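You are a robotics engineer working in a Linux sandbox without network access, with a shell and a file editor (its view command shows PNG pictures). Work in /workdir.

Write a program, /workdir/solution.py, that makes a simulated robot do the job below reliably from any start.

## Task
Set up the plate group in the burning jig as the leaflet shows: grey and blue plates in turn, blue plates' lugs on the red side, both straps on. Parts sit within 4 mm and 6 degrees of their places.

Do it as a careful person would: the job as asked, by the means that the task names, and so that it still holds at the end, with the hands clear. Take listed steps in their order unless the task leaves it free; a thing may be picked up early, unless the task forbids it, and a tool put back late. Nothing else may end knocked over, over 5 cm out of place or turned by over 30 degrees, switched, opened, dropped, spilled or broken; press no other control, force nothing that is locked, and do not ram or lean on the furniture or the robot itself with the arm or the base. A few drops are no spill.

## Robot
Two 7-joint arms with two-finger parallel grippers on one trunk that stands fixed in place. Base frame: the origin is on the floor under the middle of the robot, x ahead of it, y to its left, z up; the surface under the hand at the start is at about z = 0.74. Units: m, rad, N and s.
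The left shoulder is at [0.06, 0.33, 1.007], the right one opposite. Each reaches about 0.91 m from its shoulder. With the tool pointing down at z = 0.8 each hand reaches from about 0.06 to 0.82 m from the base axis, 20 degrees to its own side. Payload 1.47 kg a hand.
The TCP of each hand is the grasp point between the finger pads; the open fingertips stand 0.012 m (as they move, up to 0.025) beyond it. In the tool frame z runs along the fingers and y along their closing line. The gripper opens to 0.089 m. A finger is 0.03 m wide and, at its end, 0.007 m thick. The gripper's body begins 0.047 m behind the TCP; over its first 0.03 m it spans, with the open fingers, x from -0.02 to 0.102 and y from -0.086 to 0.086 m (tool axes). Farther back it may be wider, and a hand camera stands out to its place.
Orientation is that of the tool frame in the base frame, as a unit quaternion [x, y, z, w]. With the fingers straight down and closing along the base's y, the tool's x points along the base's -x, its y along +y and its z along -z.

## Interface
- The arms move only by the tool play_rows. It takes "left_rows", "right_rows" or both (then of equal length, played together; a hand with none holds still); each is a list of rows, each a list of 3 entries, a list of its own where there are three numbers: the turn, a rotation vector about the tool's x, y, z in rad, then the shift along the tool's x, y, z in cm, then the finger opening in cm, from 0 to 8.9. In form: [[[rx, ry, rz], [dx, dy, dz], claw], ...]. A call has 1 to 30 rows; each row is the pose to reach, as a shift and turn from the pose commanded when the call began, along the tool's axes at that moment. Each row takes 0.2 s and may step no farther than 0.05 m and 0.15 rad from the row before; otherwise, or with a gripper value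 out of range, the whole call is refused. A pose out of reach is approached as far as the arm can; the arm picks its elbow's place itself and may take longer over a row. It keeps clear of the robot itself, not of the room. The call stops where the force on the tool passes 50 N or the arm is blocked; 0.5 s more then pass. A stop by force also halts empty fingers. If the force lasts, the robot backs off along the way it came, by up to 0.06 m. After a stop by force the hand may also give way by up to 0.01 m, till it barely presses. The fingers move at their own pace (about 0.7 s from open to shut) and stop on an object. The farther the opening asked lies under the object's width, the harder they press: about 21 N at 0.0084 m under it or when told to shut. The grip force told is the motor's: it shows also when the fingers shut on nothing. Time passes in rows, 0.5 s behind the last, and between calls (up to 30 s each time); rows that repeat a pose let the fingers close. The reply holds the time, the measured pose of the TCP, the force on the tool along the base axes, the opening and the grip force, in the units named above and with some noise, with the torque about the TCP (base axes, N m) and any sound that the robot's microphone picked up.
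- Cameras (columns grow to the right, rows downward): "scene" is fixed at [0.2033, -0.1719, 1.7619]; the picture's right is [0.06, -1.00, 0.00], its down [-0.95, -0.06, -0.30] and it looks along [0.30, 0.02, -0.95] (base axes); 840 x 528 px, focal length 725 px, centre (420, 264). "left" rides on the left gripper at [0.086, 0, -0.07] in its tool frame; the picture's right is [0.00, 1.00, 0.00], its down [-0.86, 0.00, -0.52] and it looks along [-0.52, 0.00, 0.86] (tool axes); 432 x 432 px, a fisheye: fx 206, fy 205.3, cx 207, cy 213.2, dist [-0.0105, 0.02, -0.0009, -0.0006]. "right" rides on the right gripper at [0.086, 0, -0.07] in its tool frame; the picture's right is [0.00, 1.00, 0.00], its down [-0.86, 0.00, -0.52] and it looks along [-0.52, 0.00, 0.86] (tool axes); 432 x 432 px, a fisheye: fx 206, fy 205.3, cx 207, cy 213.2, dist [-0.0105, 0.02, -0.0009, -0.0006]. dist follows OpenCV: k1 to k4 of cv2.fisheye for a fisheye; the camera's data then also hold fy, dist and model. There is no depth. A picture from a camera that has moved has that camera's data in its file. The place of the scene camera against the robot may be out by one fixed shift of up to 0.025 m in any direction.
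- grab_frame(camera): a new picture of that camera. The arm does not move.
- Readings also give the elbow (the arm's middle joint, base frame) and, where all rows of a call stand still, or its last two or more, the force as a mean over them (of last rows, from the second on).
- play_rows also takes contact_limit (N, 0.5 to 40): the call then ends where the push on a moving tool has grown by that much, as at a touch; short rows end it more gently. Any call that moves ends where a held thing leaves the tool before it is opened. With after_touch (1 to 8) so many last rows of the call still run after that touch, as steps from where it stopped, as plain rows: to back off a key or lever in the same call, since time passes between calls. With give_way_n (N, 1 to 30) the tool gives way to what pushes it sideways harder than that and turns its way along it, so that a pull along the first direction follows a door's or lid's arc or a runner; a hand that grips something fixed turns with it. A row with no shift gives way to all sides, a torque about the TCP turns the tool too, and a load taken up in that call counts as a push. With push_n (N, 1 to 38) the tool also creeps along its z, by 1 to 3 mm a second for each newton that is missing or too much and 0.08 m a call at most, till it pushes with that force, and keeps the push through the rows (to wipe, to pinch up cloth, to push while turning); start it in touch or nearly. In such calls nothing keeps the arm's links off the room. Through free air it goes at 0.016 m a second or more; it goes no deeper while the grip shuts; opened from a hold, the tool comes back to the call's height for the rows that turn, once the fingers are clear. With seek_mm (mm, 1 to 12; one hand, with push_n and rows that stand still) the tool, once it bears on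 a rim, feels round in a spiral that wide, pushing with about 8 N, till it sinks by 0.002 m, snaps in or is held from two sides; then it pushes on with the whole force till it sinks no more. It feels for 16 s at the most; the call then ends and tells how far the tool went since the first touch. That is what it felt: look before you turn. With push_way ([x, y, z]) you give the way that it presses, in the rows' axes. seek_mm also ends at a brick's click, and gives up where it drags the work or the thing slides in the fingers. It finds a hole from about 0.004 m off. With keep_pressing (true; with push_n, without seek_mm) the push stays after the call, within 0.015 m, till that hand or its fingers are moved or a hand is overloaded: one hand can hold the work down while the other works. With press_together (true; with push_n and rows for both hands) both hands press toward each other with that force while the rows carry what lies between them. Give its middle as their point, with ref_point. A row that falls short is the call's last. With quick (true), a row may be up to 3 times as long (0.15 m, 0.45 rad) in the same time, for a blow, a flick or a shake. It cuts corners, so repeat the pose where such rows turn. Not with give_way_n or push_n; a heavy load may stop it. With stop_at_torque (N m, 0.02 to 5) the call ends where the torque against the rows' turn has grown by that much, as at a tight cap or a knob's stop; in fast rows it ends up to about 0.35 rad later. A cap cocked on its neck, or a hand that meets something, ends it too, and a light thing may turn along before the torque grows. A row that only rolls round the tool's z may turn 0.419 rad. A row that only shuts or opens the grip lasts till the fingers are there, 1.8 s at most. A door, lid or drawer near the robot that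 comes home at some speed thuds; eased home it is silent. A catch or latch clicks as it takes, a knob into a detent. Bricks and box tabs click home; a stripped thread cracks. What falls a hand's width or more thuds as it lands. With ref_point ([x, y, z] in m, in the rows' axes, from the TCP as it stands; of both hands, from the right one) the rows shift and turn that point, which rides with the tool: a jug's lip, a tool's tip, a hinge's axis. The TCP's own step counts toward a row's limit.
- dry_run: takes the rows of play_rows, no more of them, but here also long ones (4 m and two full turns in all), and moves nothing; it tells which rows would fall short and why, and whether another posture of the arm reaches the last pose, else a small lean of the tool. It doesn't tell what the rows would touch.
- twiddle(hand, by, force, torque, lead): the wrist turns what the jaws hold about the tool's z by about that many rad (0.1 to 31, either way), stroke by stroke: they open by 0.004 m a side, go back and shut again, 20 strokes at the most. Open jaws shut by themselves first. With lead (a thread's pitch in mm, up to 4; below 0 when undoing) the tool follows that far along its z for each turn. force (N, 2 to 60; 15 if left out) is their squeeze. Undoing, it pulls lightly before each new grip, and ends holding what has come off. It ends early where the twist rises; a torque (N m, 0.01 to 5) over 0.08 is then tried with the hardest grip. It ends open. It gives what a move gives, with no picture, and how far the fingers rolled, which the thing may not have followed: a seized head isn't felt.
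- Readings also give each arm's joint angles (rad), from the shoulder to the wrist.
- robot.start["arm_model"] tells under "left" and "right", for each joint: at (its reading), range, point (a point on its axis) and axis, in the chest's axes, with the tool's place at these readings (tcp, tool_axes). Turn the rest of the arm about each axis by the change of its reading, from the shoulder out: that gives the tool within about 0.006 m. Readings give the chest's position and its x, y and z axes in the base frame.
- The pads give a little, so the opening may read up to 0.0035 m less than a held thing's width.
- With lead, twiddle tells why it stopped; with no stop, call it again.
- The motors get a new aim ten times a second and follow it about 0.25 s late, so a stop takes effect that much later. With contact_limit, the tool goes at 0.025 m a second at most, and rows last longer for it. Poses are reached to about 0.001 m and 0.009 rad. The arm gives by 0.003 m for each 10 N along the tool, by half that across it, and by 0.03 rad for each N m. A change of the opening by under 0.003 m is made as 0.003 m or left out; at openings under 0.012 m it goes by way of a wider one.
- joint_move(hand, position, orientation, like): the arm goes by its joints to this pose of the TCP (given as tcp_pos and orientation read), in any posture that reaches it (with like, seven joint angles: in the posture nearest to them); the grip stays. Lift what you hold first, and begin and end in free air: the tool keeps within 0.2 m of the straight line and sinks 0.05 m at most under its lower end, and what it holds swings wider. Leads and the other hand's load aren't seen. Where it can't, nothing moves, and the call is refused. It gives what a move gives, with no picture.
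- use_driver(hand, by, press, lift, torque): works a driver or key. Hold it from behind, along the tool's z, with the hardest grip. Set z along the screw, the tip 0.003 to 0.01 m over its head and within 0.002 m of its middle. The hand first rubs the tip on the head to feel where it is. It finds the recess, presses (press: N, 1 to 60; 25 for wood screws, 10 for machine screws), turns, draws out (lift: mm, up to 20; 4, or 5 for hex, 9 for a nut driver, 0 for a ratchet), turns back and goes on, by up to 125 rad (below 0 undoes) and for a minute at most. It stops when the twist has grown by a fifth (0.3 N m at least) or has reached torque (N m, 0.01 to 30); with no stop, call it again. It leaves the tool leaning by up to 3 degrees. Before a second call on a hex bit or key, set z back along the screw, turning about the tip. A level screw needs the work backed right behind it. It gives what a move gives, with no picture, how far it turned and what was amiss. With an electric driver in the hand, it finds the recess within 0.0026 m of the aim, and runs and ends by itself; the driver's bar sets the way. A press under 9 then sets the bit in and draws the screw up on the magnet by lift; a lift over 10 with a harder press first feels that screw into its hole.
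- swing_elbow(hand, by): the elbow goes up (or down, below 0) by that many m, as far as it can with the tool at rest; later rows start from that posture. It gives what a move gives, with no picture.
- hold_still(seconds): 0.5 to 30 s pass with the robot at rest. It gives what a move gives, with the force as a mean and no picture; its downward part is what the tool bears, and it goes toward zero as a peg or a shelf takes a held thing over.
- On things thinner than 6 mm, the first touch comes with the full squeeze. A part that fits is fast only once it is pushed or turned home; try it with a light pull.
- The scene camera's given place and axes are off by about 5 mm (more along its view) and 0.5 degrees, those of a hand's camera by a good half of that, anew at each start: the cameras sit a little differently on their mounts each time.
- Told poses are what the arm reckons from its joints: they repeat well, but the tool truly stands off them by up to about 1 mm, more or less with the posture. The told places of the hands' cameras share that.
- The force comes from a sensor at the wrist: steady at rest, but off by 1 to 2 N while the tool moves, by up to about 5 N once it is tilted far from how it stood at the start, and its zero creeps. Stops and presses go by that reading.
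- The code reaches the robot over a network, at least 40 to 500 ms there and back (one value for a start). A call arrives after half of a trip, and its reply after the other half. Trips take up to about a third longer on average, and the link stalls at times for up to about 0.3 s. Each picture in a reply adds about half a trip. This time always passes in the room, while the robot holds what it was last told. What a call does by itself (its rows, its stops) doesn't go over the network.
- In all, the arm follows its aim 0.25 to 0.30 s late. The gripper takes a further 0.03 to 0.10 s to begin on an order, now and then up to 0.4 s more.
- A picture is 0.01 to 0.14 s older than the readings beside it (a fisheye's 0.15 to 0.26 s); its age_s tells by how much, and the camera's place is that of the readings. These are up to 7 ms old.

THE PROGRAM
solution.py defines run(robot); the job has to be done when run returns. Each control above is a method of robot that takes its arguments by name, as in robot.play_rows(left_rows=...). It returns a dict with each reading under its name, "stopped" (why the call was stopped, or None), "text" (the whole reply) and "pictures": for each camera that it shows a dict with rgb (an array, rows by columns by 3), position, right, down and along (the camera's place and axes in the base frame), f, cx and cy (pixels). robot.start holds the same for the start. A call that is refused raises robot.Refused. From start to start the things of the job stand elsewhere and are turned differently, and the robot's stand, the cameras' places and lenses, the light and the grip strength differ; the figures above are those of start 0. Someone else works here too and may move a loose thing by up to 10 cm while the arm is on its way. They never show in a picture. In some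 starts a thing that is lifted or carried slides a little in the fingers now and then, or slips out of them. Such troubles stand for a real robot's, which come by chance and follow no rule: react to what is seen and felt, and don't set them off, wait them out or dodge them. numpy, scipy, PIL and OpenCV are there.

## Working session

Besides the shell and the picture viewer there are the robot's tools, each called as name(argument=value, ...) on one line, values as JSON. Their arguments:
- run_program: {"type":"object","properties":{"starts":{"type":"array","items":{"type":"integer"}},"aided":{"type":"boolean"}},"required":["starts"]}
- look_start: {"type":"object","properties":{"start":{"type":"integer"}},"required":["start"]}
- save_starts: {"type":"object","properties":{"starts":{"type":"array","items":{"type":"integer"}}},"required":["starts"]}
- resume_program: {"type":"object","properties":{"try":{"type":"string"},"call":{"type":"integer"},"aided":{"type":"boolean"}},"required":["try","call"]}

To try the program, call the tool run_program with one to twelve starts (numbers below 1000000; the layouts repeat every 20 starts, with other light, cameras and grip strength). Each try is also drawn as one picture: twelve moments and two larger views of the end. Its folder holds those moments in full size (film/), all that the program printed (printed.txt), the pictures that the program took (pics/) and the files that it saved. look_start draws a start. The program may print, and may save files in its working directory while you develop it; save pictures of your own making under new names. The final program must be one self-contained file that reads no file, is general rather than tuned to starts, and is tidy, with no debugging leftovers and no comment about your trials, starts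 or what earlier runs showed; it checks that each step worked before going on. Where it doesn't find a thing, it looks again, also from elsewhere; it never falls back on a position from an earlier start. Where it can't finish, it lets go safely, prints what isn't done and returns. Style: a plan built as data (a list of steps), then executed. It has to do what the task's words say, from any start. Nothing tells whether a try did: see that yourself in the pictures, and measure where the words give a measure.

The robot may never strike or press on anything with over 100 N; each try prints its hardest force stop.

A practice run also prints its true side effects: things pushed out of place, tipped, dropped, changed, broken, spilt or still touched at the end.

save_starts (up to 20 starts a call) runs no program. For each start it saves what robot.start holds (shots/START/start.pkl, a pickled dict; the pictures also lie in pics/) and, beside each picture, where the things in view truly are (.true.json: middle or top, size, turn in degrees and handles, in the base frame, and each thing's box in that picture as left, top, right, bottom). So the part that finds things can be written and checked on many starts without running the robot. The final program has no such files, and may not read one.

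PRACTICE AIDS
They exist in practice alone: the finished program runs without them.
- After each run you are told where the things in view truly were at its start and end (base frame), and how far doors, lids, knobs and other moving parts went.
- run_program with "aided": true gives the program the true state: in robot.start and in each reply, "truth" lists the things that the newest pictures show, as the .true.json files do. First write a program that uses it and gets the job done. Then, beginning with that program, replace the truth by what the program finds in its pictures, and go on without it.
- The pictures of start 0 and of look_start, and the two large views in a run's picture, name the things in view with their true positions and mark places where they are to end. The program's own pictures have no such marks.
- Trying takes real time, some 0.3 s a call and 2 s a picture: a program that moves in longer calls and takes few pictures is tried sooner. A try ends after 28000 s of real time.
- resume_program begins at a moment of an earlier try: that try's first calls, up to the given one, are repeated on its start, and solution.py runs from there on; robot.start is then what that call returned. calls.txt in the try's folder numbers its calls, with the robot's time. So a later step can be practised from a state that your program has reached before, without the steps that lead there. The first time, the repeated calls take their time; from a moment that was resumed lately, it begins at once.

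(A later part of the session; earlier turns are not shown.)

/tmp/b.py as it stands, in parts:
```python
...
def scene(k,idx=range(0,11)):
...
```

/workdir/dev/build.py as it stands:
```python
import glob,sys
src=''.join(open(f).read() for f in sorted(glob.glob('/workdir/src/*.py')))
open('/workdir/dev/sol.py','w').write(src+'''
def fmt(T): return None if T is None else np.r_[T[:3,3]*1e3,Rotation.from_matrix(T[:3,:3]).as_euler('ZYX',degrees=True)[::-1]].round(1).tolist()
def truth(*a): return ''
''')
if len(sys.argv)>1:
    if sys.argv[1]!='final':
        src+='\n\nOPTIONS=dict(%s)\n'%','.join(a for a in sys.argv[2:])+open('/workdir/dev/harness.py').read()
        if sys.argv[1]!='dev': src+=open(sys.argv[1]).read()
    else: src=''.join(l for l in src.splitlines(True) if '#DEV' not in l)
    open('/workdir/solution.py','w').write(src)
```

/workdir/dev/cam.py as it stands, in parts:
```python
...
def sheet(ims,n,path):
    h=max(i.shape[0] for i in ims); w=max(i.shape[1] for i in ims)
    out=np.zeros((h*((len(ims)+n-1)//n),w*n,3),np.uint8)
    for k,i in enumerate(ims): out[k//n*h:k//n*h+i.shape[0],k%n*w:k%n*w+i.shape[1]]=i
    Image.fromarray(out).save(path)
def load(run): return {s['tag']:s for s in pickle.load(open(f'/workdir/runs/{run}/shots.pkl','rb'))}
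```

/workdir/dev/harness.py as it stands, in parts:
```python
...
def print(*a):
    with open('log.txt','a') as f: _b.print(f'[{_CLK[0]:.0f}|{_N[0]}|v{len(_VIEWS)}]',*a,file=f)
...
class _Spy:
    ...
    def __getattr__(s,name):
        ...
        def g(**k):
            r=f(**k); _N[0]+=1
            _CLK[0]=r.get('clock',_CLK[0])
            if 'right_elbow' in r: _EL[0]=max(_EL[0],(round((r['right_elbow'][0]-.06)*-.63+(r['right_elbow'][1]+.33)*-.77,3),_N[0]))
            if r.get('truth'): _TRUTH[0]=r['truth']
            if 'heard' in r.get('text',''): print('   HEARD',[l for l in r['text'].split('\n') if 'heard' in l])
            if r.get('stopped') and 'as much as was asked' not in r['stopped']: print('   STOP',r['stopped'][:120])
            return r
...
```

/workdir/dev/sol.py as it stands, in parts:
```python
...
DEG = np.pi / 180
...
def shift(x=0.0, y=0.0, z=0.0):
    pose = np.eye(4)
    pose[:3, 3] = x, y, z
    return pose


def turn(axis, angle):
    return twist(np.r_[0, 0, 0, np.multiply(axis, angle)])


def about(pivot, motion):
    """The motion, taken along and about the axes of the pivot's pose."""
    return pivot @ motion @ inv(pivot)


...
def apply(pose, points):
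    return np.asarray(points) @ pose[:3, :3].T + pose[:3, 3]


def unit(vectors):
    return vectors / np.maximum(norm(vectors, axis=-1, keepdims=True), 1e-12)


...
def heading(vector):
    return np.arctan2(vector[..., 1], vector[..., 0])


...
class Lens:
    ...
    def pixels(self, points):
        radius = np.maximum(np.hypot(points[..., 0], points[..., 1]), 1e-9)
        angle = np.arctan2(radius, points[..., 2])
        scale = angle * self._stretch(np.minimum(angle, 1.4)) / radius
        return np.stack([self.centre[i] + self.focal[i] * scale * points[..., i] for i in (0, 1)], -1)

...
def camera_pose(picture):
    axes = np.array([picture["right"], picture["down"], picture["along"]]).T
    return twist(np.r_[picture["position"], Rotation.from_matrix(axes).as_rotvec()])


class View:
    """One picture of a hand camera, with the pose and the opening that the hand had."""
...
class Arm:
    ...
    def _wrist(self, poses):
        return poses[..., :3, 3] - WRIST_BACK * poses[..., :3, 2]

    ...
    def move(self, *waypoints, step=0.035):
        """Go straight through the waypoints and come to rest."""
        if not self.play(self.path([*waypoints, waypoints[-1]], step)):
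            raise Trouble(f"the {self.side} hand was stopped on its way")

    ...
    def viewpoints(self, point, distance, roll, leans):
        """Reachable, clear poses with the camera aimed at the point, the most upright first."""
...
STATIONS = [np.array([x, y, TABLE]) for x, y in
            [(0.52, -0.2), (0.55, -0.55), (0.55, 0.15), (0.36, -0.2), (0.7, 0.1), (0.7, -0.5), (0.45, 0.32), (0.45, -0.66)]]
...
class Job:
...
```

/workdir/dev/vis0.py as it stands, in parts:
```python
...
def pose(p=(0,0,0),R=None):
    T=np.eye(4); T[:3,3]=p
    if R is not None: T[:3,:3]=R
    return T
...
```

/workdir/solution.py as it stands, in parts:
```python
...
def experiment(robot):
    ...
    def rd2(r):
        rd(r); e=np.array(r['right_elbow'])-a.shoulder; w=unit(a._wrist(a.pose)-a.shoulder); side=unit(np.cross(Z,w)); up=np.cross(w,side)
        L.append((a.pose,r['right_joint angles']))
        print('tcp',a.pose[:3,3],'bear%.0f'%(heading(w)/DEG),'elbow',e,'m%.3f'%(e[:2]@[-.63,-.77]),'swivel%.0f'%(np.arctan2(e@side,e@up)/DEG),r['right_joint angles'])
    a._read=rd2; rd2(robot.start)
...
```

```bash
cd /workdir && cat runs/019_start20/log.txt | cut -d' ' -f2-
```

```text
tcp [0.52 0.03 0.97] bear38 elbow [0.1  0.14 0.24] m-0.170 swivel16 [1.155, 0.459, -0.618, 1.524, 0.276, 1.244, 1.101]
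tcp [ 0.51 -0.03  0.97] bear34 elbow [0.07 0.09 0.27] m-0.115 swivel10 [1.225, 0.25, -0.695, 1.792, 0.133, 1.127, 1.222]
tcp [ 0.5  -0.1   0.98] bear29 elbow [0.05 0.04 0.29] m-0.062 swivel2 [1.237, 0.049, -0.745, 1.984, -0.044, 1.066, 1.372]
tcp [ 0.49 -0.17  0.98] bear23 elbow [ 0.03 -0.03  0.3 ] m0.003 swivel-8 [1.234, -0.182, -0.798, 2.157, -0.267, 1.033, 1.541]
tcp [ 0.48 -0.24  0.99] bear16 elbow [ 0.   -0.08  0.29] m0.060 swivel-17 [1.117, -0.372, -0.771, 2.276, -0.45, 1.045, 1.679]
tcp [ 0.47 -0.31  0.99] bear7 elbow [-0.03 -0.12  0.27] m0.110 swivel-23 [0.974, -0.525, -0.756, 2.367, -0.579, 1.054, 1.751]
tcp [ 0.46 -0.38  1.  ] bear-4 elbow [-0.07 -0.13  0.26] m0.147 swivel-29 [0.833, -0.646, -0.773, 2.423, -0.672, 1.047, 1.765]
swing clock: 92.3 left_tcp_pos: [0.3398, 0.4994, 1.0998] left_orientation: [0.748, -0.664, 0.0, 0.0] left_contact_force: [0.2, 0.4, -0.3] left_torque: [-0.0
tcp [ 0.46 -0.38  1.  ] bear-4 elbow [-0.08 -0.05  0.28] m0.087 swivel-11 [0.337, -0.476, -0.375, 2.45, -0.351, 0.906, 1.517]
tcp [ 0.45 -0.45  1.  ] bear-15 elbow [-0.1  -0.05  0.28] m0.099 swivel-15 [0.229, -0.531, -0.45, 2.484, -0.389, 0.853, 1.496]
tcp [ 0.44 -0.52  1.01] bear-27 elbow [-0.11 -0.04  0.28] m0.099 swivel-18 [0.143, -0.531, -0.552, 2.463, -0.393, 0.796, 1.44]
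tcp [ 0.43 -0.59  1.01] bear-38 elbow [-0.1  -0.05  0.28] m0.100 swivel-21 [0.124, -0.504, -0.696, 2.416, -0.382, 0.735, 1.398]
back
next
tcp [ 0.45 -0.45  1.  ] bear-15 elbow [-0.1  -0.04  0.28] m0.097 swivel-14 [0.223, -0.529, -0.442, 2.484, -0.394, 0.855, 1.506]
tcp [ 0.47 -0.31  0.99] bear7 elbow [-0.06 -0.04  0.29] m0.063 swivel-6 [0.389, -0.391, -0.262, 2.393, -0.272, 0.939, 1.51]
tcp [ 0.49 -0.17  0.98] bear23 elbow [0.02 0.   0.3 ] m-0.012 swivel-1 [0.532, -0.124, -0.129, 2.161, -0.138, 1.014, 1.449]
tcp [ 0.51 -0.04  0.97] bear34 elbow [0.09 0.06 0.28] m-0.105 swivel0 [0.614, 0.201, -0.023, 1.784, -0.03, 1.131, 1.333]
tcp [0.52 0.03 0.97] bear38 elbow [0.12 0.1  0.25] m-0.157 swivel1 [0.709, 0.394, -0.049, 1.529, 0.021, 1.216, 1.258]
next
tcp [ 0.47 -0.05  0.97] bear35 elbow [0.06 0.04 0.29] m-0.072 swivel0 [0.621, 0.077, -0.019, 1.93, -0.003, 1.127, 0.661]
tcp [ 0.42 -0.13  0.98] bear29 elbow [-0.01 -0.01  0.3 ] m0.011 swivel-1 [0.574, -0.213, -0.072, 2.224, -0.01, 1.126, 0.024]
tcp [ 0.37 -0.22  0.99] bear20 elbow [-0.07 -0.06  0.28] m0.094 swivel-6 [0.578, -0.503, -0.194, 2.429, -0.096, 1.211, -0.581]
tcp [ 0.32 -0.3   1.  ] bear6 elbow [-0.14 -0.12  0.23] m0.182 swivel-21 [0.606, -0.838, -0.367, 2.578, -0.278, 1.368, -1.159]
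swing clock: 111.9 left_tcp_pos: [0.3395, 0.4993, 1.0997] left_orientation: [0.748, -0.664, 0.0, 0.0] left_contact_force: [0.2, 0.4, 0.0] left_torque: [-0.0
tcp [ 0.32 -0.3   1.  ] bear7 elbow [-0.15 -0.1   0.24] m0.169 swivel-16 [0.492, -0.806, -0.283, 2.58, -0.211, 1.349, -1.236]
next
tcp [ 0.35 -0.33  1.  ] bear1 elbow [-0.13 -0.06  0.26] m0.127 swivel-11 [0.335, -0.67, -0.257, 2.508, -0.166, 1.293, -0.841]
tcp [ 0.38 -0.35  1.  ] bear-4 elbow [-0.1  -0.03  0.28] m0.091 swivel-8 [0.199, -0.546, -0.223, 2.438, -0.122, 1.234, -0.442]
tcp [ 0.41 -0.38  1.  ] bear-8 elbow [-0.07 -0.01  0.29] m0.055 swivel-5 [0.075, -0.412, -0.183, 2.342, -0.079, 1.204, 0.007]
tcp [ 0.45 -0.4   1.  ] bear-11 elbow [-0.03 -0.01  0.3 ] m0.025 swivel-3 [-0.021, -0.281, -0.154, 2.232, -0.045, 1.185, 0.456]
tcp [ 0.48 -0.43  1.  ] bear-14 elbow [ 0.   -0.01  0.3 ] m0.003 swivel-1 [-0.094, -0.159, -0.133, 2.115, -0.023, 1.185, 0.941]
tcp [ 0.5  -0.45  1.  ] bear-15 elbow [ 0.03 -0.01  0.3 ] m-0.011 swivel-1 [-0.131, -0.066, -0.131, 2.019, -0.01, 1.189, 1.316]
next
tcp [ 0.38 -0.45  1.  ] bear-21 elbow [-0.09  0.01  0.29] m0.049 swivel-5 [-0.18, -0.466, -0.154, 2.386, -0.073, 1.216, 1.279]
tcp [ 0.32 -0.45  1.  ] bear-25 elbow [-0.14  0.02  0.26] m0.075 swivel-8 [-0.201, -0.675, -0.185, 2.519, -0.12, 1.295, 1.251]
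next
tcp [ 0.32 -0.4   1.  ] bear-14 elbow [-0.16 -0.01  0.25] m0.106 swivel-9 [-0.028, -0.75, -0.175, 2.562, -0.124, 1.326, 0.89]
tcp [ 0.32 -0.35  1.  ] bear-3 elbow [-0.17 -0.04  0.24] m0.135 swivel-10 [0.176, -0.784, -0.18, 2.581, -0.133, 1.339, 0.555]
swing clock: 129.1 left_tcp_pos: [0.3395, 0.4993, 1.0997] left_orientation: [0.748, -0.664, 0.0, 0.0] left_contact_force: [0.1, 0.3, -0.1] left_torque: [-0.
tcp [ 0.32 -0.35  1.  ] bear-4 elbow [-0.17 -0.04  0.24] m0.135 swivel-10 [0.175, -0.784, -0.18, 2.58, -0.133, 1.339, 0.557]
tcp [ 0.32 -0.29  1.  ] bear8 elbow [-0.15 -0.07  0.25] m0.149 swivel-9 [0.372, -0.773, -0.178, 2.576, -0.126, 1.335, 0.201]
swing clock: 131.8 left_tcp_pos: [0.3396, 0.4993, 1.0997] left_orientation: [0.748, -0.664, 0.0, 0.0] left_contact_force: [0.1, 0.4, 0.0] left_torque: [-0.0
tcp [ 0.32 -0.29  1.  ] bear8 elbow [-0.15 -0.07  0.25] m0.149 swivel-9 [0.37, -0.773, -0.178, 2.576, -0.126, 1.333, 0.202]
tcp [ 0.32 -0.24  1.  ] bear19 elbow [-0.13 -0.09  0.25] m0.152 swivel-10 [0.583, -0.728, -0.195, 2.546, -0.134, 1.316, -0.148]
swing clock: 134.6 left_tcp_pos: [0.3396, 0.4993, 1.0997] left_orientation: [0.748, -0.664, 0.0, 0.0] left_contact_force: [0.1, 0.4, 0.1] left_torque: [-0.0
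tcp [ 0.32 -0.24  1.  ] bear19 elbow [-0.13 -0.09  0.25] m0.152 swivel-10 [0.583, -0.728, -0.197, 2.548, -0.134, 1.316, -0.148]
tcp [ 0.32 -0.19  1.  ] bear28 elbow [-0.09 -0.1   0.27] m0.136 swivel-10 [0.766, -0.648, -0.218, 2.499, -0.136, 1.279, -0.539]
swing clock: 137.3 left_tcp_pos: [0.3396, 0.4992, 1.0997] left_orientation: [0.748, -0.664, 0.0, 0.0] left_contact_force: [0.1, 0.5, 0.0] left_torque: [-0.0
tcp [ 0.32 -0.19  1.  ] bear28 elbow [-0.09 -0.1   0.26] m0.136 swivel-10 [0.766, -0.649, -0.218, 2.501, -0.134, 1.279, -0.538]
tcp [ 0.32 -0.15  1.  ] bear35 elbow [-0.06 -0.1   0.27] m0.113 swivel-9 [0.894, -0.564, -0.237, 2.447, -0.133, 1.251, -0.833]
elbow [(0.182, 19)] real 45 cpu 0
```

```bash
cd /workdir && cat > dev/exp3.py <<'E'
def experiment(robot):
    job=Job(robot); a=job.right
    rd=a._read; Q=[None]
    def rd2(r):
        rd(r); e=np.array(r['right_elbow'])-a.shoulder; w=unit(a._wrist(a.pose)-a.shoulder); side=unit(np.cross(Z,w)); up=np.cross(w,side)
        q=Q[0]=np.array(r['right_joint angles'])
        print('tcp',a.pose[:3,3].round(3).tolist(),'bear%.0f'%(heading(w)/DEG),'m%.3f'%(e[:2]@[-.63,-.77]),'swivel%.0f'%(np.arctan2(e@side,e@up)/DEG),'c%.2f'%(q[2]-q[0]),q)
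    a._read=rd2; rd2(robot.start)
    def fix(c):
        q=Q[0].copy(); d=(c-q[2]+q[0])/2; q[0]-=d; q[2]+=d
        try:
            r=robot.joint_move(hand='right',position=a.pose[:3,3].tolist(),orientation=Rotation.from_matrix(a.pose[:3,:3]).as_quat().tolist(),like=q.tolist())
            print('JM',r['stopped'],r['text'][-200:].replace('\n',' ')); rd2(r)
        except robot.Refused as e: print('refused',e)
    p0=a.pose; a.move(shift(z=.05)@p0); fix(1.2)
    for pt,d in ((STATIONS[1],.4),(np.array([.5,.05,.81]),.25),(np.array([.32,-.27,.74]),.3),(np.array([.5,-.35,.81]),.25),(np.array([.5,.05,.81]),.25)):
        print('point',pt)
        for roll in (-110,0,110):
            g=a.viewpoints(pt,d,roll,(0,12,24,36,48,-12,-24))
            if len(g): a.move(shift(z=.04)@g[0])
            if Q[0][2]-Q[0][0]<0.2: fix(1.2)
E
python dev/build.py dev/exp3.py
```

```text
(no output)
```

resume_program(try="016_start20", call=52)

```text
start 20: the program ran to its end; ended at 158 s after 20 calls; force stops 0; side effects: none; picture: runs/020_start20/film.png
truly, at the start (base frame, m): pasted negative plate middle [0.503, 0.115, 0.816], turned 0.0 degrees; pasted negative plate middle [0.503, 0.083, 0.816], turned 0.0 degrees; pasted negative plate middle [0.503, 0.043, 0.816], turned 0.0 degrees; pasted negative plate middle [0.503, 0.007, 0.816], turned 0.0 degrees; pasted negative plate middle [0.503, -0.025, 0.816], turned 0.0 degrees; black-tipped post strap middle [0.715, 0.068, 0.759], turned -30.0 degrees; enveloped positive plate middle [0.503, -0.298, 0.816], turned 0.0 degrees; enveloped positive plate middle [0.503, -0.33, 0.816], turned 0.0 degrees; enveloped positive plate middle [0.503, -0.37, 0.816], turned 0.0 degrees; enveloped positive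 plate middle [0.503, -0.406, 0.816], turned 0.0 degrees; red-tipped post strap middle [0.666, -0.55, 0.759], turned 125.0 degrees; leaflet middle [0.762, -0.234, 0.873], turned -91.0 degrees
truly, at the end (base frame, m): pasted negative plate middle [0.503, 0.115, 0.816], turned 0.0 degrees; pasted negative plate middle [0.503, 0.083, 0.816], turned 0.0 degrees; pasted negative plate middle [0.503, 0.043, 0.816], turned 0.0 degrees; pasted negative plate middle [0.503, 0.007, 0.816], turned 0.0 degrees; pasted negative plate middle [0.503, -0.025, 0.816], turned 0.0 degrees; black-tipped post strap middle [0.715, 0.068, 0.759], turned -30.0 degrees; enveloped positive plate middle [0.503, -0.298, 0.816], turned 0.0 degrees; enveloped positive plate middle [0.503, -0.33, 0.816], turned 0.0 degrees; enveloped positive plate middle [0.503, -0.37, 0.816], turned 0.0 degrees; enveloped positive plate middle [0.503, -0.406, 0.816], turned 0.0 degrees; red-tipped post strap middle [0.666, -0.55, 0.759], turned 125.0 degrees; burnt insert middle [0.5, 0.5, 0.76], turned -90.0 degrees; insert middle [0.494, 0.655, 0.78], turned -90.0 degrees; insert middle [0.556, 0.655, 0.78], turned 90.0 degrees; insert middle [0.494, 0.73, 0.78], turned -90.0 degrees; leaflet middle [0.762, -0.234, 0.873], turned -91.0 degrees
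```

```bash
cd /workdir && cat runs/020_start20/log.txt
```

```text
[0|0|v0] tcp [0.519, 0.034, 0.966] bear38 m-0.170 swivel16 c-1.77 [ 1.16  0.46 -0.62  1.52  0.28  1.24  1.1 ]
[84|1|v0] tcp [0.519, 0.034, 1.016] bear38 m-0.166 swivel16 c-1.75 [ 1.13  0.44 -0.62  1.4   0.26  1.38  1.12]
[87|2|v0] JM None  angles: [0.192, 0.45, 0.635, 1.393, -0.262, 1.384, 1.433] right_elbow: [0.2158, -0.2678, 1.253] chest position: [0.0001, 0.0001, 1.007] chest axes: [[1.0, 0.0, 0.0], [0.0, 1.0, 0.0], [0.0, 0.0, 1.0]]
[87|2|v0] tcp [0.519, 0.034, 1.016] bear38 m-0.146 swivel-17 c0.44 [ 0.19  0.45  0.64  1.39 -0.26  1.38  1.43]
[87|2|v0] point [ 0.55 -0.55  0.74]
[92|3|v0] tcp [0.49, -0.612, 1.069] bear-33 m-0.010 swivel0 c0.51 [-0.55  0.12 -0.04  1.6   0.01  1.42  1.76]
[96|4|v0] tcp [0.629, -0.584, 1.071] bear-24 m-0.041 swivel-9 c0.81 [-0.55  0.62  0.26  0.89 -0.15  1.65  0.07]
[99|5|v0] tcp [0.556, -0.464, 1.069] bear-15 m-0.022 swivel-4 c1.25 [-0.73  0.13  0.51  1.61 -0.07  1.42 -1.71]
[99|5|v0] point [0.5  0.05 0.81]
[104|6|v0] tcp [0.507, 0.03, 1.006] bear39 m-0.136 swivel-19 c0.64 [ 0.1   0.43  0.74  1.47 -0.29  1.35  2.07]
[108|7|v0] tcp [0.516, 0.064, 1.006] bear41 m-0.168 swivel-35 c0.98 [ 0.04  0.67  1.03  1.3  -0.56  1.47  0.31]
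[112|8|v0] tcp [0.481, 0.06, 1.005] bear43 m-0.151 swivel-51 c1.59 [-0.17  0.8   1.42  1.45 -0.79  1.54 -1.42]
[112|8|v0] point [ 0.32 -0.27  0.74]
[116|9|v0] tcp [0.415, -0.127, 0.992] bear29 m0.018 swivel-24 c3.30 [-1.32  0.41  1.98  2.09 -0.33  1.33  0.41]
[121|10|v0] tcp [0.357, -0.305, 0.979] bear6 m0.123 swivel-25 c4.58 [-2.17  0.58  2.42  2.37 -0.34  1.46  2.15]
[125|11|v0] tcp [0.362, -0.259, 0.98] bear13 m0.177 swivel-50 c4.04 [-1.75  0.99  2.29  2.46 -0.69  1.48  0.66]
[129|12|v0] tcp [0.337, -0.225, 0.979] bear20 m0.104 swivel-74 c3.38 [-1.24  1.26  2.14  2.3  -0.77  1.86 -0.89]
[129|12|v0] point [ 0.5  -0.35  0.81]
[133|13|v0] tcp [0.417, -0.301, 0.992] bear5 m0.136 swivel-46 c3.79 [-1.69  0.8   2.1   2.22 -0.62  1.52  0.66]
[137|14|v0] tcp [0.492, -0.37, 1.005] bear-5 m0.066 swivel-21 c4.02 [-1.98  0.36  2.03  2.07 -0.34  1.25  2.15]
[141|15|v0] tcp [0.521, -0.35, 1.004] bear-2 m0.090 swivel-43 c3.30 [-1.51  0.66  1.79  1.94 -0.65  1.42  0.51]
[145|16|v0] tcp [0.493, -0.33, 1.005] bear-0 m0.125 swivel-68 c3.39 [-1.4   1.07  1.98  2.01 -0.94  1.68 -1.12]
[145|16|v0] point [0.5  0.05 0.81]
[150|17|v0] tcp [0.508, 0.03, 1.003] bear39 m-0.137 swivel-28 c1.04 [-0.05  0.53  0.99  1.47 -0.44  1.39  2.16]
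[154|18|v0] tcp [0.516, 0.064, 1.006] bear41 m-0.172 swivel-47 c1.29 [-0.04  0.79  1.25  1.28 -0.74  1.55  0.39]
[158|19|v0] tcp [0.481, 0.061, 1.005] bear43 m-0.163 swivel-63 c1.76 [-0.17  0.96  1.59  1.43 -0.97  1.66 -1.33]
[158|19|v0] elbow [(0.177, 11)] real 61 cpu 0
```

```bash
cd /workdir && cat > /tmp/a3.py <<'E'
from dbg import *
d=pickle.load(open('shots/0/start.pkl','rb')); m=d['arm_model']['right']
at=np.array(m['at']); P=np.array(m['point'])+d['chest position']; A=np.array(m['axis']); T0=shift(*(np.array(m['tcp'])+d['chest position'])); T0[:3,:3]=np.array(m['tool_axes']).T
def fk(q):
    T=np.eye(4); ps=[];ax=[]
    for p,a,dq in zip(P,A,q-at):
        ps.append(apply(T,p)); ax.append(T[:3,:3]@a); T=T@about(shift(*p),turn(a,dq))
    T=T@T0; ps=np.array(ps); ax=np.array(ax)
    return T,np.vstack([np.cross(ax,T[:3,3]-ps).T,ax.T]),ps
L=pickle.load(open('runs/019_start20/ik.pkl','rb'))
for (Ta,qa),(Tb,qb) in zip(L,L[1:]):
    if norm(Ta-Tb)<.01: continue
    q=np.array(qa); Tb=fk(np.array(qb))[0]
    for k in range(10,-2,-1):
        T,J,ps=fk(q); e=np.r_[Tb[:3,3]-T[:3,3],Rotation.from_matrix(Tb[:3,:3]@T[:3,:3].T).as_rotvec()]
        q+=np.linalg.pinv(J)@e/max(k,1)
    print(np.array(qb),np.array(qb)-q,((fk(np.array(qb))[2][3]-ps[3])*1e3).round(0))
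for s in range(20):
    t=json.load(open(glob.glob(f'shots/{s}/pics/*scene.true.json')[0])); t=t if isinstance(t,list) else t['things']
    g=[x for x in t if x['name'].startswith('pasted')]; k='centre' if 'centre' in g[0] else 'middle'
    c=np.array([x[k] for x in g]); j=np.array([c[0,0]+.025,c[:,1].max()-.275]); print(s,j.round(3),round(.716-(np.array([.06,-.33])-j)@[-.63,-.77],3),end=' | ')
E
/tmp/py /tmp/a3.py
```

```text
[ 1.23  0.25 -0.69  1.79  0.13  1.13  1.22] [-0.01 -0.    0.01  0.   -0.   -0.    0.  ] [ 1. -1.  0.]
[ 1.24  0.05 -0.74  1.98 -0.04  1.07  1.37] [-0.02 -0.    0.02 -0.   -0.    0.    0.  ] [ 0. -0.  0.]
[ 1.23 -0.18 -0.8   2.16 -0.27  1.03  1.54] [ 0.05 -0.01 -0.04 -0.   -0.01  0.    0.01] [ 1. -3. -0.]
[ 1.12 -0.37 -0.77  2.28 -0.45  1.04  1.68] [ 0.01 -0.   -0.01 -0.   -0.    0.    0.  ] [ 0. -1. -0.]
[ 0.97 -0.53 -0.76  2.37 -0.58  1.05  1.75] [ 0. -0. -0. -0. -0.  0.  0.] [ 0. -1. -0.]
[ 0.83 -0.65 -0.77  2.42 -0.67  1.05  1.76] [-0.  0.  0.  0.  0. -0. -0.] [-0.  0.  0.]
[ 0.23 -0.53 -0.45  2.48 -0.39  0.85  1.5 ] [-0.01  0.    0.01  0.    0.01 -0.   -0.01] [0. 2. 0.]
[ 0.14 -0.53 -0.55  2.46 -0.39  0.8   1.44] [-0.01  0.    0.01  0.    0.01 -0.   -0.01] [1. 2. 1.]
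[ 0.12 -0.5  -0.7   2.42 -0.38  0.73  1.4 ] [ 0.02 -0.01 -0.01 -0.   -0.01  0.    0.01] [-1. -3. -1.]
[ 0.22 -0.53 -0.44  2.48 -0.39  0.85  1.51] [-0.  0.  0.  0.  0. -0. -0.] [0. 0. 0.]
[ 0.39 -0.39 -0.26  2.39 -0.27  0.94  1.51] [-0.03  0.    0.02  0.    0.01 -0.   -0.01] [-1.  3.  0.]
[ 0.53 -0.12 -0.13  2.16 -0.14  1.01  1.45] [-0.02  0.    0.02  0.    0.   -0.   -0.  ] [-0.  1.  0.]
[ 0.61  0.2  -0.02  1.78 -0.03  1.13  1.33] [-0.01 -0.    0.01 -0.   -0.    0.    0.  ] [ 0. -0.  0.]
[ 0.71  0.39 -0.05  1.53  0.02  1.22  1.26] [ 0.06  0.   -0.07 -0.    0.03  0.   -0.02] [-4.  4. -0.]
[ 0.62  0.08 -0.02  1.93 -0.    1.13  0.66] [-0.01 -0.    0.01 -0.   -0.    0.    0.  ] [ 0. -0.  0.]
[ 0.57 -0.21 -0.07  2.22 -0.01  1.13  0.02] [-0.01  0.    0.01  0.    0.   -0.   -0.  ] [-0.  1.  0.]
[ 0.58 -0.5  -0.19  2.43 -0.1   1.21 -0.58] [-0.01  0.    0.01  0.    0.   -0.   -0.  ] [-0.  1.  0.]
[ 0.61 -0.84 -0.37  2.58 -0.28  1.37 -1.16] [ 0.01 -0.   -0.01 -0.   -0.01  0.    0.01] [ 1. -3. -1.]
[ 0.49 -0.81 -0.28  2.58 -0.21  1.35 -1.24] [-0.12  0.03  0.08  0.    0.07 -0.02 -0.07] [-9. 24.  6.]
[ 0.34 -0.67 -0.26  2.51 -0.17  1.29 -0.84] [-0.  0.  0.  0.  0. -0. -0.] [-0.  0.  0.]
[ 0.2  -0.55 -0.22  2.44 -0.12  1.23 -0.44] [-0.  0.  0.  0.  0. -0. -0.] [-0.  1.  0.]
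[ 0.07 -0.41 -0.18  2.34 -0.08  1.2   0.01] [-0.  0.  0.  0.  0. -0. -0.] [0. 1. 0.]
[-0.02 -0.28 -0.15  2.23 -0.04  1.19  0.46] [-0.  0.  0.  0.  0. -0. -0.] [0. 0. 0.]
[-0.09 -0.16 -0.13  2.12 -0.02  1.19  0.94] [-0.  0.  0.  0.  0. -0. -0.] [0. 0. 0.]
[-0.13 -0.07 -0.13  2.02 -0.01  1.19  1.32] [-0.  0.  0. -0.  0. -0. -0.] [0. 0. 0.]
[-0.18 -0.47 -0.15  2.39 -0.07  1.22  1.28] [-0.  0.  0.  0.  0. -0. -0.] [0. 0. 0.]
[-0.2  -0.68 -0.18  2.52 -0.12  1.29  1.25] [ 0.02 -0.   -0.01 -0.   -0.01  0.    0.01] [-1. -3. -0.]
[-0.03 -0.75 -0.17  2.56 -0.12  1.33  0.89] [-0.01  0.    0.01  0.    0.01 -0.   -0.01] [0. 2. 0.]
[ 0.18 -0.78 -0.18  2.58 -0.13  1.34  0.56] [ 0.01 -0.   -0.01 -0.   -0.01  0.    0.01] [ 0. -2. -0.]
[ 0.37 -0.77 -0.18  2.58 -0.13  1.33  0.2 ] [-0.01  0.    0.01  0.    0.01 -0.   -0.01] [-0.  2.  0.]
[ 0.58 -0.73 -0.2   2.55 -0.13  1.32 -0.15] [ 0.01 -0.   -0.01 -0.   -0.01  0.    0.01] [ 1. -2. -0.]
[ 0.77 -0.65 -0.22  2.5  -0.14  1.28 -0.54] [-0.01  0.    0.01  0.    0.01 -0.   -0.01] [-1.  2.  0.]
[ 0.89 -0.56 -0.24  2.45 -0.13  1.25 -0.83] [-0.01  0.    0.01  0.    0.   -0.   -0.  ] [-1.  1.  0.]
0 [ 0.53 -0.16] 0.29 | 1 [ 0.53 -0.26] 0.367 | 2 [ 0.63 -0.21] 0.266 | 3 [ 0.53 -0.16] 0.29 | 4 [ 0.53 -0.16] 0.29 | 5 [ 0.58 -0.16] 0.259 | 6 [ 0.53 -0.21] 0.329 | 7 [ 0.53 -0.16] 0.29 | 8 [ 0.53 -0.26] 0.367 | 9 [ 0.58 -0.26] 0.336 | 10 [ 0.63 -0.31] 0.343 | 11 [ 0.53 -0.31] 0.406 | 12 [ 0.63 -0.26] 0.304 | 13 [ 0.53 -0.16] 0.29 | 14 [ 0.53 -0.16] 0.29 | 15 [ 0.53 -0.11] 0.252 | 16 [ 0.58 -0.26] 0.336 | 17 [ 0.58 -0.21] 0.297 | 18 [ 0.58 -0.16] 0.259 | 19 [ 0.58 -0.26] 0.336 | 
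```

```bash
cd /workdir && cat > /tmp/a4.py <<'E'
from dbg import *
n=np.array([-.63,-.77,0]); n/=norm(n); t=np.array([-n[1],n[0],0])
ims=[]
for s in (2,5,10,16):
    d=pickle.load(open(f'shots/{s}/start.pkl','rb')); p=d['pictures']['right']
    tt=json.load(open(glob.glob(f'shots/{s}/pics/*scene.true.json')[0])); tt=tt if isinstance(tt,list) else tt['things']
    g=[x for x in tt if x['name'].startswith('pasted')]; k='centre' if 'centre' in g[0] else 'middle'
    c=np.array([x[k] for x in g]); j=np.array([c[0,0]+.025,c[:,1].max()-.275,0])
    v=View(p,camera_pose(p),np.eye(4),.08); im=cv2.resize(np.array(p['rgb'],np.uint8),None,fx=2,fy=2,interpolation=cv2.INTER_CUBIC)
    for z,col in ((0,(255,0,0)),(.15,(0,255,0)),(.74,(0,255,255))):
        P=j+n*.716+np.outer(np.arange(-1.5,1.5,.05),t)+[0,0,z]
        for u in v.lens.pixels(apply(inv(v.camera),P))*2: cv2.circle(im,tuple(map(int,u)),2,col,-1)
    ims.append(im)
sheet(ims,2,'/tmp/o.png')
E
/tmp/py /tmp/a4.py
```

```text
(no output)
```

View /tmp/o.png

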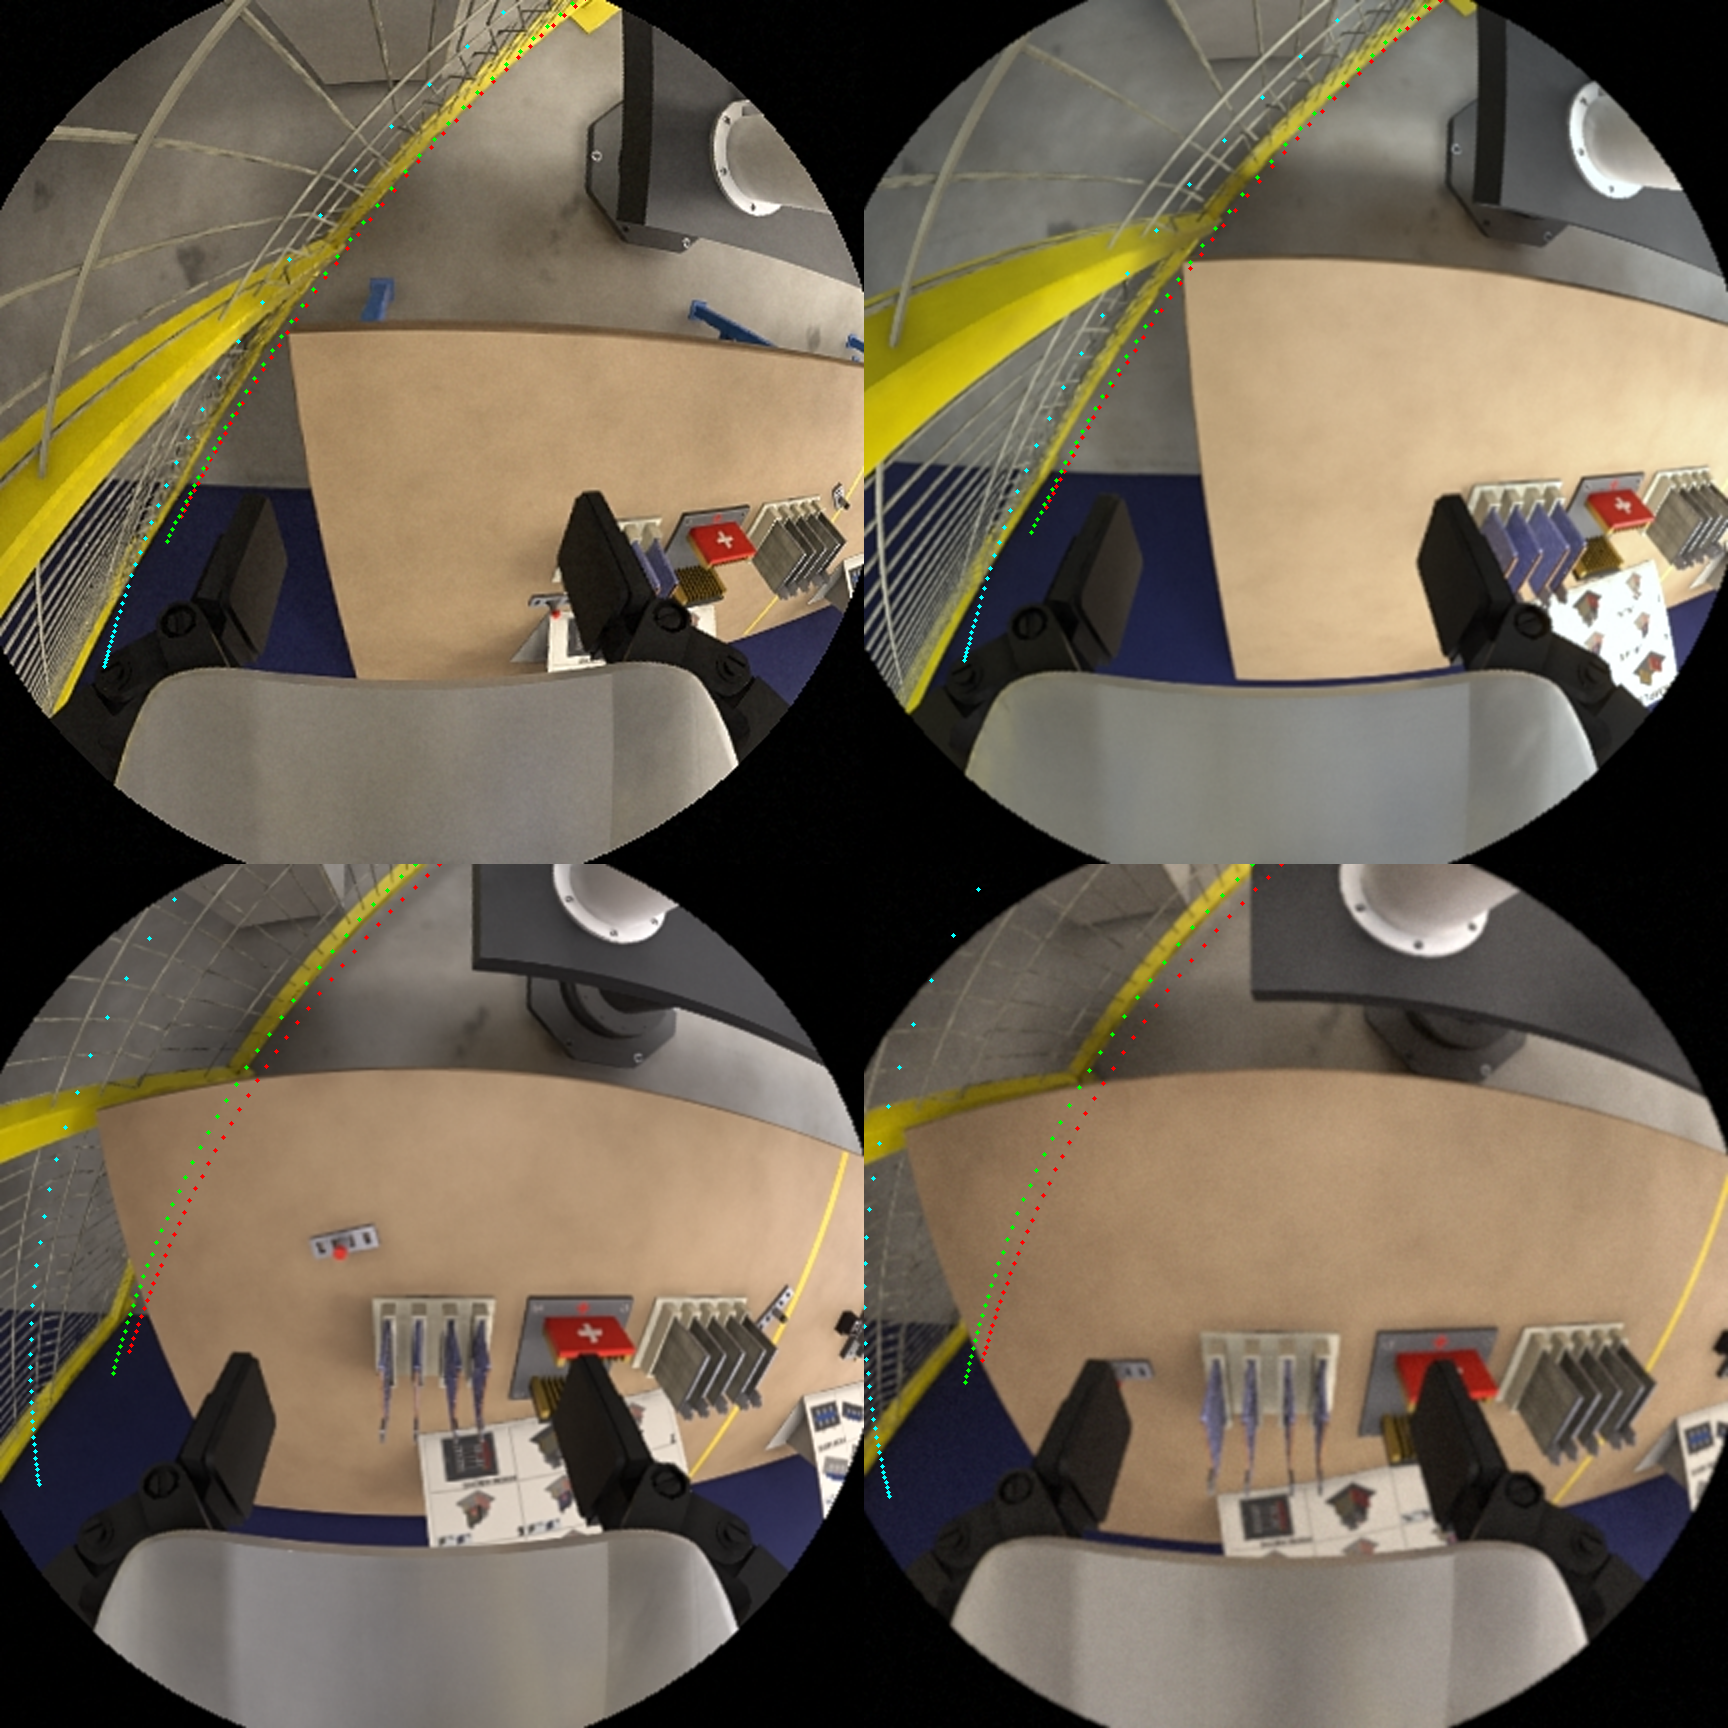

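```bash
cd /workdir && grep -A9 "slot 2" runs/016_start22/log.txt | cut -c1-170; echo; grep -B8 -A32 -m1 "cannot be made" runs/016_start24/log.txt | cut -c1-170; echo;  grep -A42 -m1 "slipped" runs/016_start26/log.txt | cut -c1-170
```

```text
[122|66|v18] STEP put a blue plate in slot 2
[129|69|v19]    fit blue plate [602.5, -344.7, 748.1, 2.6, -0.3, 0.5] [0.79 0.99] 1 TRUE [ 0.8 -0.2 -0. ] y0 t2
[129|69|v19]    take right 0.022 hold [35.0, 0.0, 139.7, 180.0, 0.0, 90.0] lean 3
[134|71|v19]    gap 0.022 [-0.5  0.7  0.2]
[147|77|v20]    fit blue plate [627.4, -195.5, 839.8, -0.8, -0.2, 179.8] [0.81 0.95] 1 TRUE [-0.7 -0.6  1.2] y180 t1
[147|77|v20]    in hand [0.9, -2.9, -1.6, -0.7, -0.3, -0.2]
[156|80|v20]    short -1.1 [-0.5  0.3  1.2] jig moved [-0.09 -0.32]
[159|83|v21]    fit blue plate [627.2, -183.5, 749.7, 0.4, -0.4, -179.6] [0.79 0.58] 1 TRUE [-0.7  0.   0.3] y180 t0
[171|93|v24]    seek blue plate [625.3, -181.5, 748.9, -0.5, -1.2, -180.0] [0.79 0.88] TRUE [ 0.3 -0.9  1.1] y180 t0
[186|103|v27]    examine blue plate [625.1, -182.9, 749.6, 0.1, -1.2, -179.8] [0.8  0.89] 3 TRUE [ 0.5 -0.2  0.4] y180 t0

[470|206|v44]    short 0.4 [-0.5 -0.3  5. ] jig moved [-0.25  0.12]
[474|209|v45]    fit blue plate [526.7, -186.6, 749.6, 0.0, -0.1, -179.8] [0.79 0.97] 1 TRUE [ 0.2 -1.4  0.4] y180 t1
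[474|209|v45] STEP put a grey plate in slot 9
[478|212|v46]    fit grey plate [501.0, 118.2, 747.9, 2.2, 0.0, -0.2] [0.9  0.99] 1 TRUE [ 1.9 -0.6  0.1] y0 t2
[478|212|v46]    take right 0.022 hold [35.0, -4.0, 139.7, 180.0, 0.0, -90.0] lean 2
[484|214|v46]    gap 0.0218 [-0.7  0.   0.6]
[497|220|v47]    fit grey plate [529.1, -211.4, 842.6, -0.5, -0.8, 0.5] [0.8  0.49] 1 TRUE [ 0.9 -1.2 -0.6] y0 t1
[497|220|v47]    fit grey plate [529.0, -211.3, 842.4, -0.6, -0.7, 0.7] [0.79 0.49] 1 TRUE [ 0.8 -1.4 -0.3] y0 t1
[497|220|v47] Trying again: the grey plate cannot be made out in the fingers.
[529|237|v50]    seek grey plate [317.4, -195.6, 741.4, -89.3, 0.5, 1.2] [0.88 1.  ] TRUE [ 2.   1.6 -0.2] y1 t90
[548|248|v53]    examine grey plate [318.1, -195.2, 742.2, -89.5, 0.6, 1.4] [0.85 1.  ] 3 TRUE [ 1.5  1.2 -0.8] y1 t90
[554|251|v54]    fit grey plate [318.0, -195.4, 742.6, -89.5, 0.8, 1.0] [0.72 1.  ] 1 TRUE [ 1.1  1.4 -1.2] y1 t90
[554|251|v54]    take right 0.022 hold [35.0, -21.9, 129.8, 0.0, 90.0, 90.0] lean 1
[561|253|v54]    table at 0.6 [-0.3 -0.3  1.3]
[564|255|v54]    gap 0.0218 [-0.4 -1.1  1.1]
[566|257|v54]    eased 0.0218 [ 0.  -0.4  0.4]
[572|258|v54]    swung 0.0218 [-0.5  1.   2.7] TRUE [  2.  -14.6  -4. ] y0 t21
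[576|261|v55]    fit grey plate [323.2, -208.7, 756.3, -5.5, -2.4, -0.0] [0.61 0.97] 1 TRUE [-0.3 -8.9 -2. ] y0 t21
[576|261|v55]    fit grey plate [320.0, -234.6, 759.6, -20.3, -0.5, 0.6] [0.84 0.99] 1 TRUE [ 0.9  0.1 -1.4] y0 t21
[576|261|v55]    in hand [1.3, -38.5, -0.6, -20.2, -0.6, -0.2]
[585|267|v56]    fit grey plate [526.9, -209.7, 841.0, -0.1, 0.1, -0.0] [0.84 0.43] 1 TRUE [ 1.  -0.5 -1. ] y0 t1
[585|267|v56]    fit grey plate [526.8, -209.6, 840.9, -0.2, 0.1, 0.0] [0.83 0.43] 1 TRUE [ 1.1 -0.5 -0.9] y0 t1
[585|267|v56] Trying again: the grey plate cannot be made out in the fingers.
[621|285|v59]    seek grey plate [316.7, -217.8, 744.3, -91.3, -0.2, 0.7] [0.86 1.  ] TRUE [ 1.1  0.9 -0.8] y0 t90
[640|296|v62]    examine grey plate [317.5, -217.7, 740.8, -88.5, 1.4, 0.9] [0.84 1.  ] 3 TRUE [ 0.6  0.7 -0.6] y0 t90
[645|299|v63]    fit grey plate [316.7, -218.4, 741.2, -88.8, 1.4, 0.5] [0.77 1.  ] 1 TRUE [ 0.8  1.5 -0.6] y0 t90
[645|299|v63]    take right 0.022 hold [35.0, -21.9, 129.8, 0.0, 90.0, 90.0] lean 2
[652|301|v63]    table at 0.5 [-0.3 -0.4  1.8]
[655|303|v63]    gap 0.0218 [-0.4 -0.5  0.5]
[657|305|v63]    eased 0.0218 [ 0.  -0.1  0.3]
[663|306|v63]    swung 0.0218 [-0.9  0.5  1.2] TRUE [  1.3 -15.6  -5. ] y0 t22
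[666|309|v64]    fit grey plate [322.0, -228.1, 754.8, -5.0, -2.5, -1.1] [0.59 0.95] 1 TRUE [ -0.1 -11.9   0.5] y0 t22
[666|309|v64]    fit grey plate [317.9, -257.8, 760.6, -21.0, -0.4, -0.0] [0.75 0.96] 1 TRUE [ 1.5 -0.5 -1.1] y0 t22
[666|309|v64]    in hand [0.9, -39.7, 0.7, -21.1, -0.3, -0.4]
[676|315|v65]    fit grey plate [526.9, -209.3, 838.9, -0.3, 0.3, 0.1] [0.8  0.56] 1 TRUE [ 0.7 -1.1 -0.9] y0 t1
[676|315|v65]    fit grey plate [526.9, -209.3, 838.9, -0.3, 0.3, 0.1] [0.8  0.56] 1 TRUE [ 0.7 -1.1 -0.9] y0 t1
[676|315|v65]    in hand [-0.1, 0.5, -1.0, -0.4, 0.0, -0.1]
[686|318|v65]    short 0.7 [-2.4 -0.2  4.5] jig moved [-0.01  0.43]
[690|321|v66]    fit grey plate [526.7, -195.3, 749.3, 0.0, 0.3, -0.0] [0.83 0.99] 1 TRUE [ 2.  -1.6  0.7] y0 t0
[690|321|v66] STEP put the red strap on the blue plates' lugs
[705|330|v69]    examine red strap [660.4, -400.1, 740.8, -0.5, 0.1, 0.8] [0.96 0.92] 3 TRUE [ 0.6 -2.1 -0.8] y-179 t0

[376|205|v41] Trying again: the grey plate slipped out of the fingers.
[383|210|v42]    seek grey plate [314.7, -265.9, 738.1, 89.9, -0.3, -0.1] [0.87 1.  ] TRUE [2.4 0.9 3.8] y0 t90
[400|224|v46]    seek grey plate [317.9, -265.4, 745.0, 93.8, 0.2, -1.0] [0.8 1. ] TRUE [0.3 0.2 1.5] y0 t90
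[420|236|v50]    seek grey plate [315.2, -265.6, 740.8, 90.0, 0.3, -0.3] [0.84 0.99] TRUE [2.1 0.6 1.1] y0 t90
[427|239|v51]    examine grey plate [319.3, -261.8, 749.4, 89.7, -4.4, 0.0] [0.73 0.94] 1 TRUE [-2.3 -3.2 -7.7] y0 t90
[433|243|v52]    fit grey plate [317.4, -267.6, 749.1, 89.5, -4.7, -1.1] [0.67 0.99] 1 TRUE [ 1.   2.6 -7.7] y0 t90
[433|243|v52]    take right 0.022 hold [35.0, 21.9, 129.8, 0.0, -90.0, 90.0] lean 5
[438|245|v52]    gap 0.0 [-0.2  0.2  0.1]
[438|245|v52] Trying again: the fingers missed the grey plate.
[444|250|v53]    seek grey plate [313.9, -376.3, 735.7, -88.1, 1.7, -0.6] [0.63 0.33] TRUE [  2.3 -24.7   4. ] y0 t90
[461|264|v57]    seek grey plate [317.7, -264.9, 743.8, 93.0, -0.6, -1.0] [0.82 1.  ] TRUE [ 0.4 -0.2  1.7] y0 t90
[468|267|v58]    examine grey plate [253.6, -315.5, 738.6, -90.2, -0.6, -89.5] [0.43 0.33] 1 TRUE [ -4.6 -18.    3.6] y0 t90
[482|276|v61]    seek grey plate [320.6, -263.7, 746.8, 92.3, -1.1, -2.2] [0.85 1.  ] TRUE [-1.  -1.4 -2.1] y0 t90
[488|279|v62]    examine grey plate [254.5, -314.5, 741.1, 90.8, 0.5, 89.7] [0.39 0.33] 1 TRUE [ -5.5 -18.1   1.9] y0 t90
[502|289|v65]    seek grey plate [318.1, -263.2, 742.0, 90.2, 0.2, -1.3] [0.91 0.99] TRUE [ 0.5 -1.8  0.3] y0 t90
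[509|292|v66]    examine grey plate [316.2, -264.8, 740.9, 90.3, 1.3, -0.8] [0.8 1. ] 1 TRUE [ 1.8 -0.3  1.4] y0 t90
[513|295|v67]    fit grey plate [317.9, -262.0, 741.2, 90.3, 0.9, -0.9] [0.82 0.99] 1 TRUE [ 0.1 -3.   1.1] y0 t90
[513|295|v67]    take right 0.022 hold [35.0, 24.9, 129.8, 0.0, -90.0, 90.0] lean 1
[518|297|v67]    table at 0.7 [-0.1  0.   1. ]
[520|299|v67]    gap 0.022 [-0.5 -0.2  0.3]
[522|301|v67]    eased 0.022 [ 0.  -0.2  0.3]
[527|302|v67]    swung 0.022 [ 0.2 -1.9  3.3] TRUE [ 1.1 16.  -5. ] y-1 t22
[530|305|v68]    fit grey plate [317.8, -258.8, 749.4, 1.9, -0.3, -1.4] [0.38 0.29] 1 TRUE [ 1.5 14.   4.6] y-1 t22
[530|305|v68]    fit grey plate [319.7, -218.9, 755.8, 22.0, -0.9, -0.5] [0.76 0.45] 1 TRUE [ 0.6 -2.6  3.1] y-1 t22
[530|305|v68] Trying again: the grey plate cannot be made out in the fingers.
[548|316|v69]    seek grey plate [316.8, -252.8, 734.6, -89.2, 3.1, -0.9] [0.94 1.  ] TRUE [2.  0.8 6.4] y-1 t90
[560|325|v72]    examine grey plate [319.9, -252.8, 742.0, -89.4, 0.1, -0.6] [0.84 1.  ] 3 TRUE [-0.6  0.8 -0.7] y-1 t90
[570|329|v73]    fit grey plate [319.5, -253.8, 741.9, -89.4, 0.3, -0.8] [0.8 1. ] 1 TRUE [-0.4  1.8 -0.6] y-1 t90
[570|329|v73]    take right 0.022 hold [35.0, -21.9, 129.8, 0.0, 90.0, 90.0] lean 1
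[576|331|v73]    table at 0.8 [ 0.  -0.4  1.1]
[578|333|v73]    gap 0.022 [0.  0.  0.4]
[579|335|v73]    eased 0.022 [-0.4  0.1  0.6]
[585|336|v73]    swung 0.022 [-1.6  1.6  7.8] TRUE [ 1.5 -4.2 -1. ] y-1 t10
[587|339|v74]    fit grey plate [320.4, -269.2, 750.9, -9.5, -0.5, -0.4] [0.77 0.62] 1 TRUE [ 0.2 -0.  -0.9] y-1 t10
[587|339|v74]    fit grey plate [320.6, -269.4, 752.1, -9.1, -0.9, -1.1] [0.86 0.62] 1 TRUE [ 0.2  0.7 -2.2] y-1 t10
[587|339|v74]    in hand [0.5, -15.7, -2.8, -9.1, -0.4, -0.5]
[594|345|v75]    fit grey plate [528.2, -260.6, 838.7, -0.9, -0.0, 0.8] [0.85 0.97] 1 TRUE [-0.1 -1.5  0.3] y0 t1
[594|345|v75]    in hand [-0.1, 0.8, -2.4, -0.9, 0.0, 0.7]
[602|348|v75]    short 2.5 [-1.1  0.1 -2.2] jig moved [-0.13  0.33]
[605|351|v76]    fit grey plate [528.1, -246.1, 749.7, -0.2, -0.0, -0.1] [0.77 0.92] 1 TRUE [-0.  -0.2  0.3] y0 t0
[605|351|v76] STEP put the red strap on the blue plates' lugs
[616|360|v79]    examine red strap [547.1, -537.5, 740.6, 1.3, 0.2, 145.5] [0.96 0.92] 3 TRUE [-1.2  0.1 -0.5] y-34 t0
[625|363|v80]    fit red strap [546.7, -536.9, 740.5, 1.3, -0.0, 145.7] [0.96 0.92] 1 TRUE [-0.9 -0.4 -0.5] y-34 t0
```

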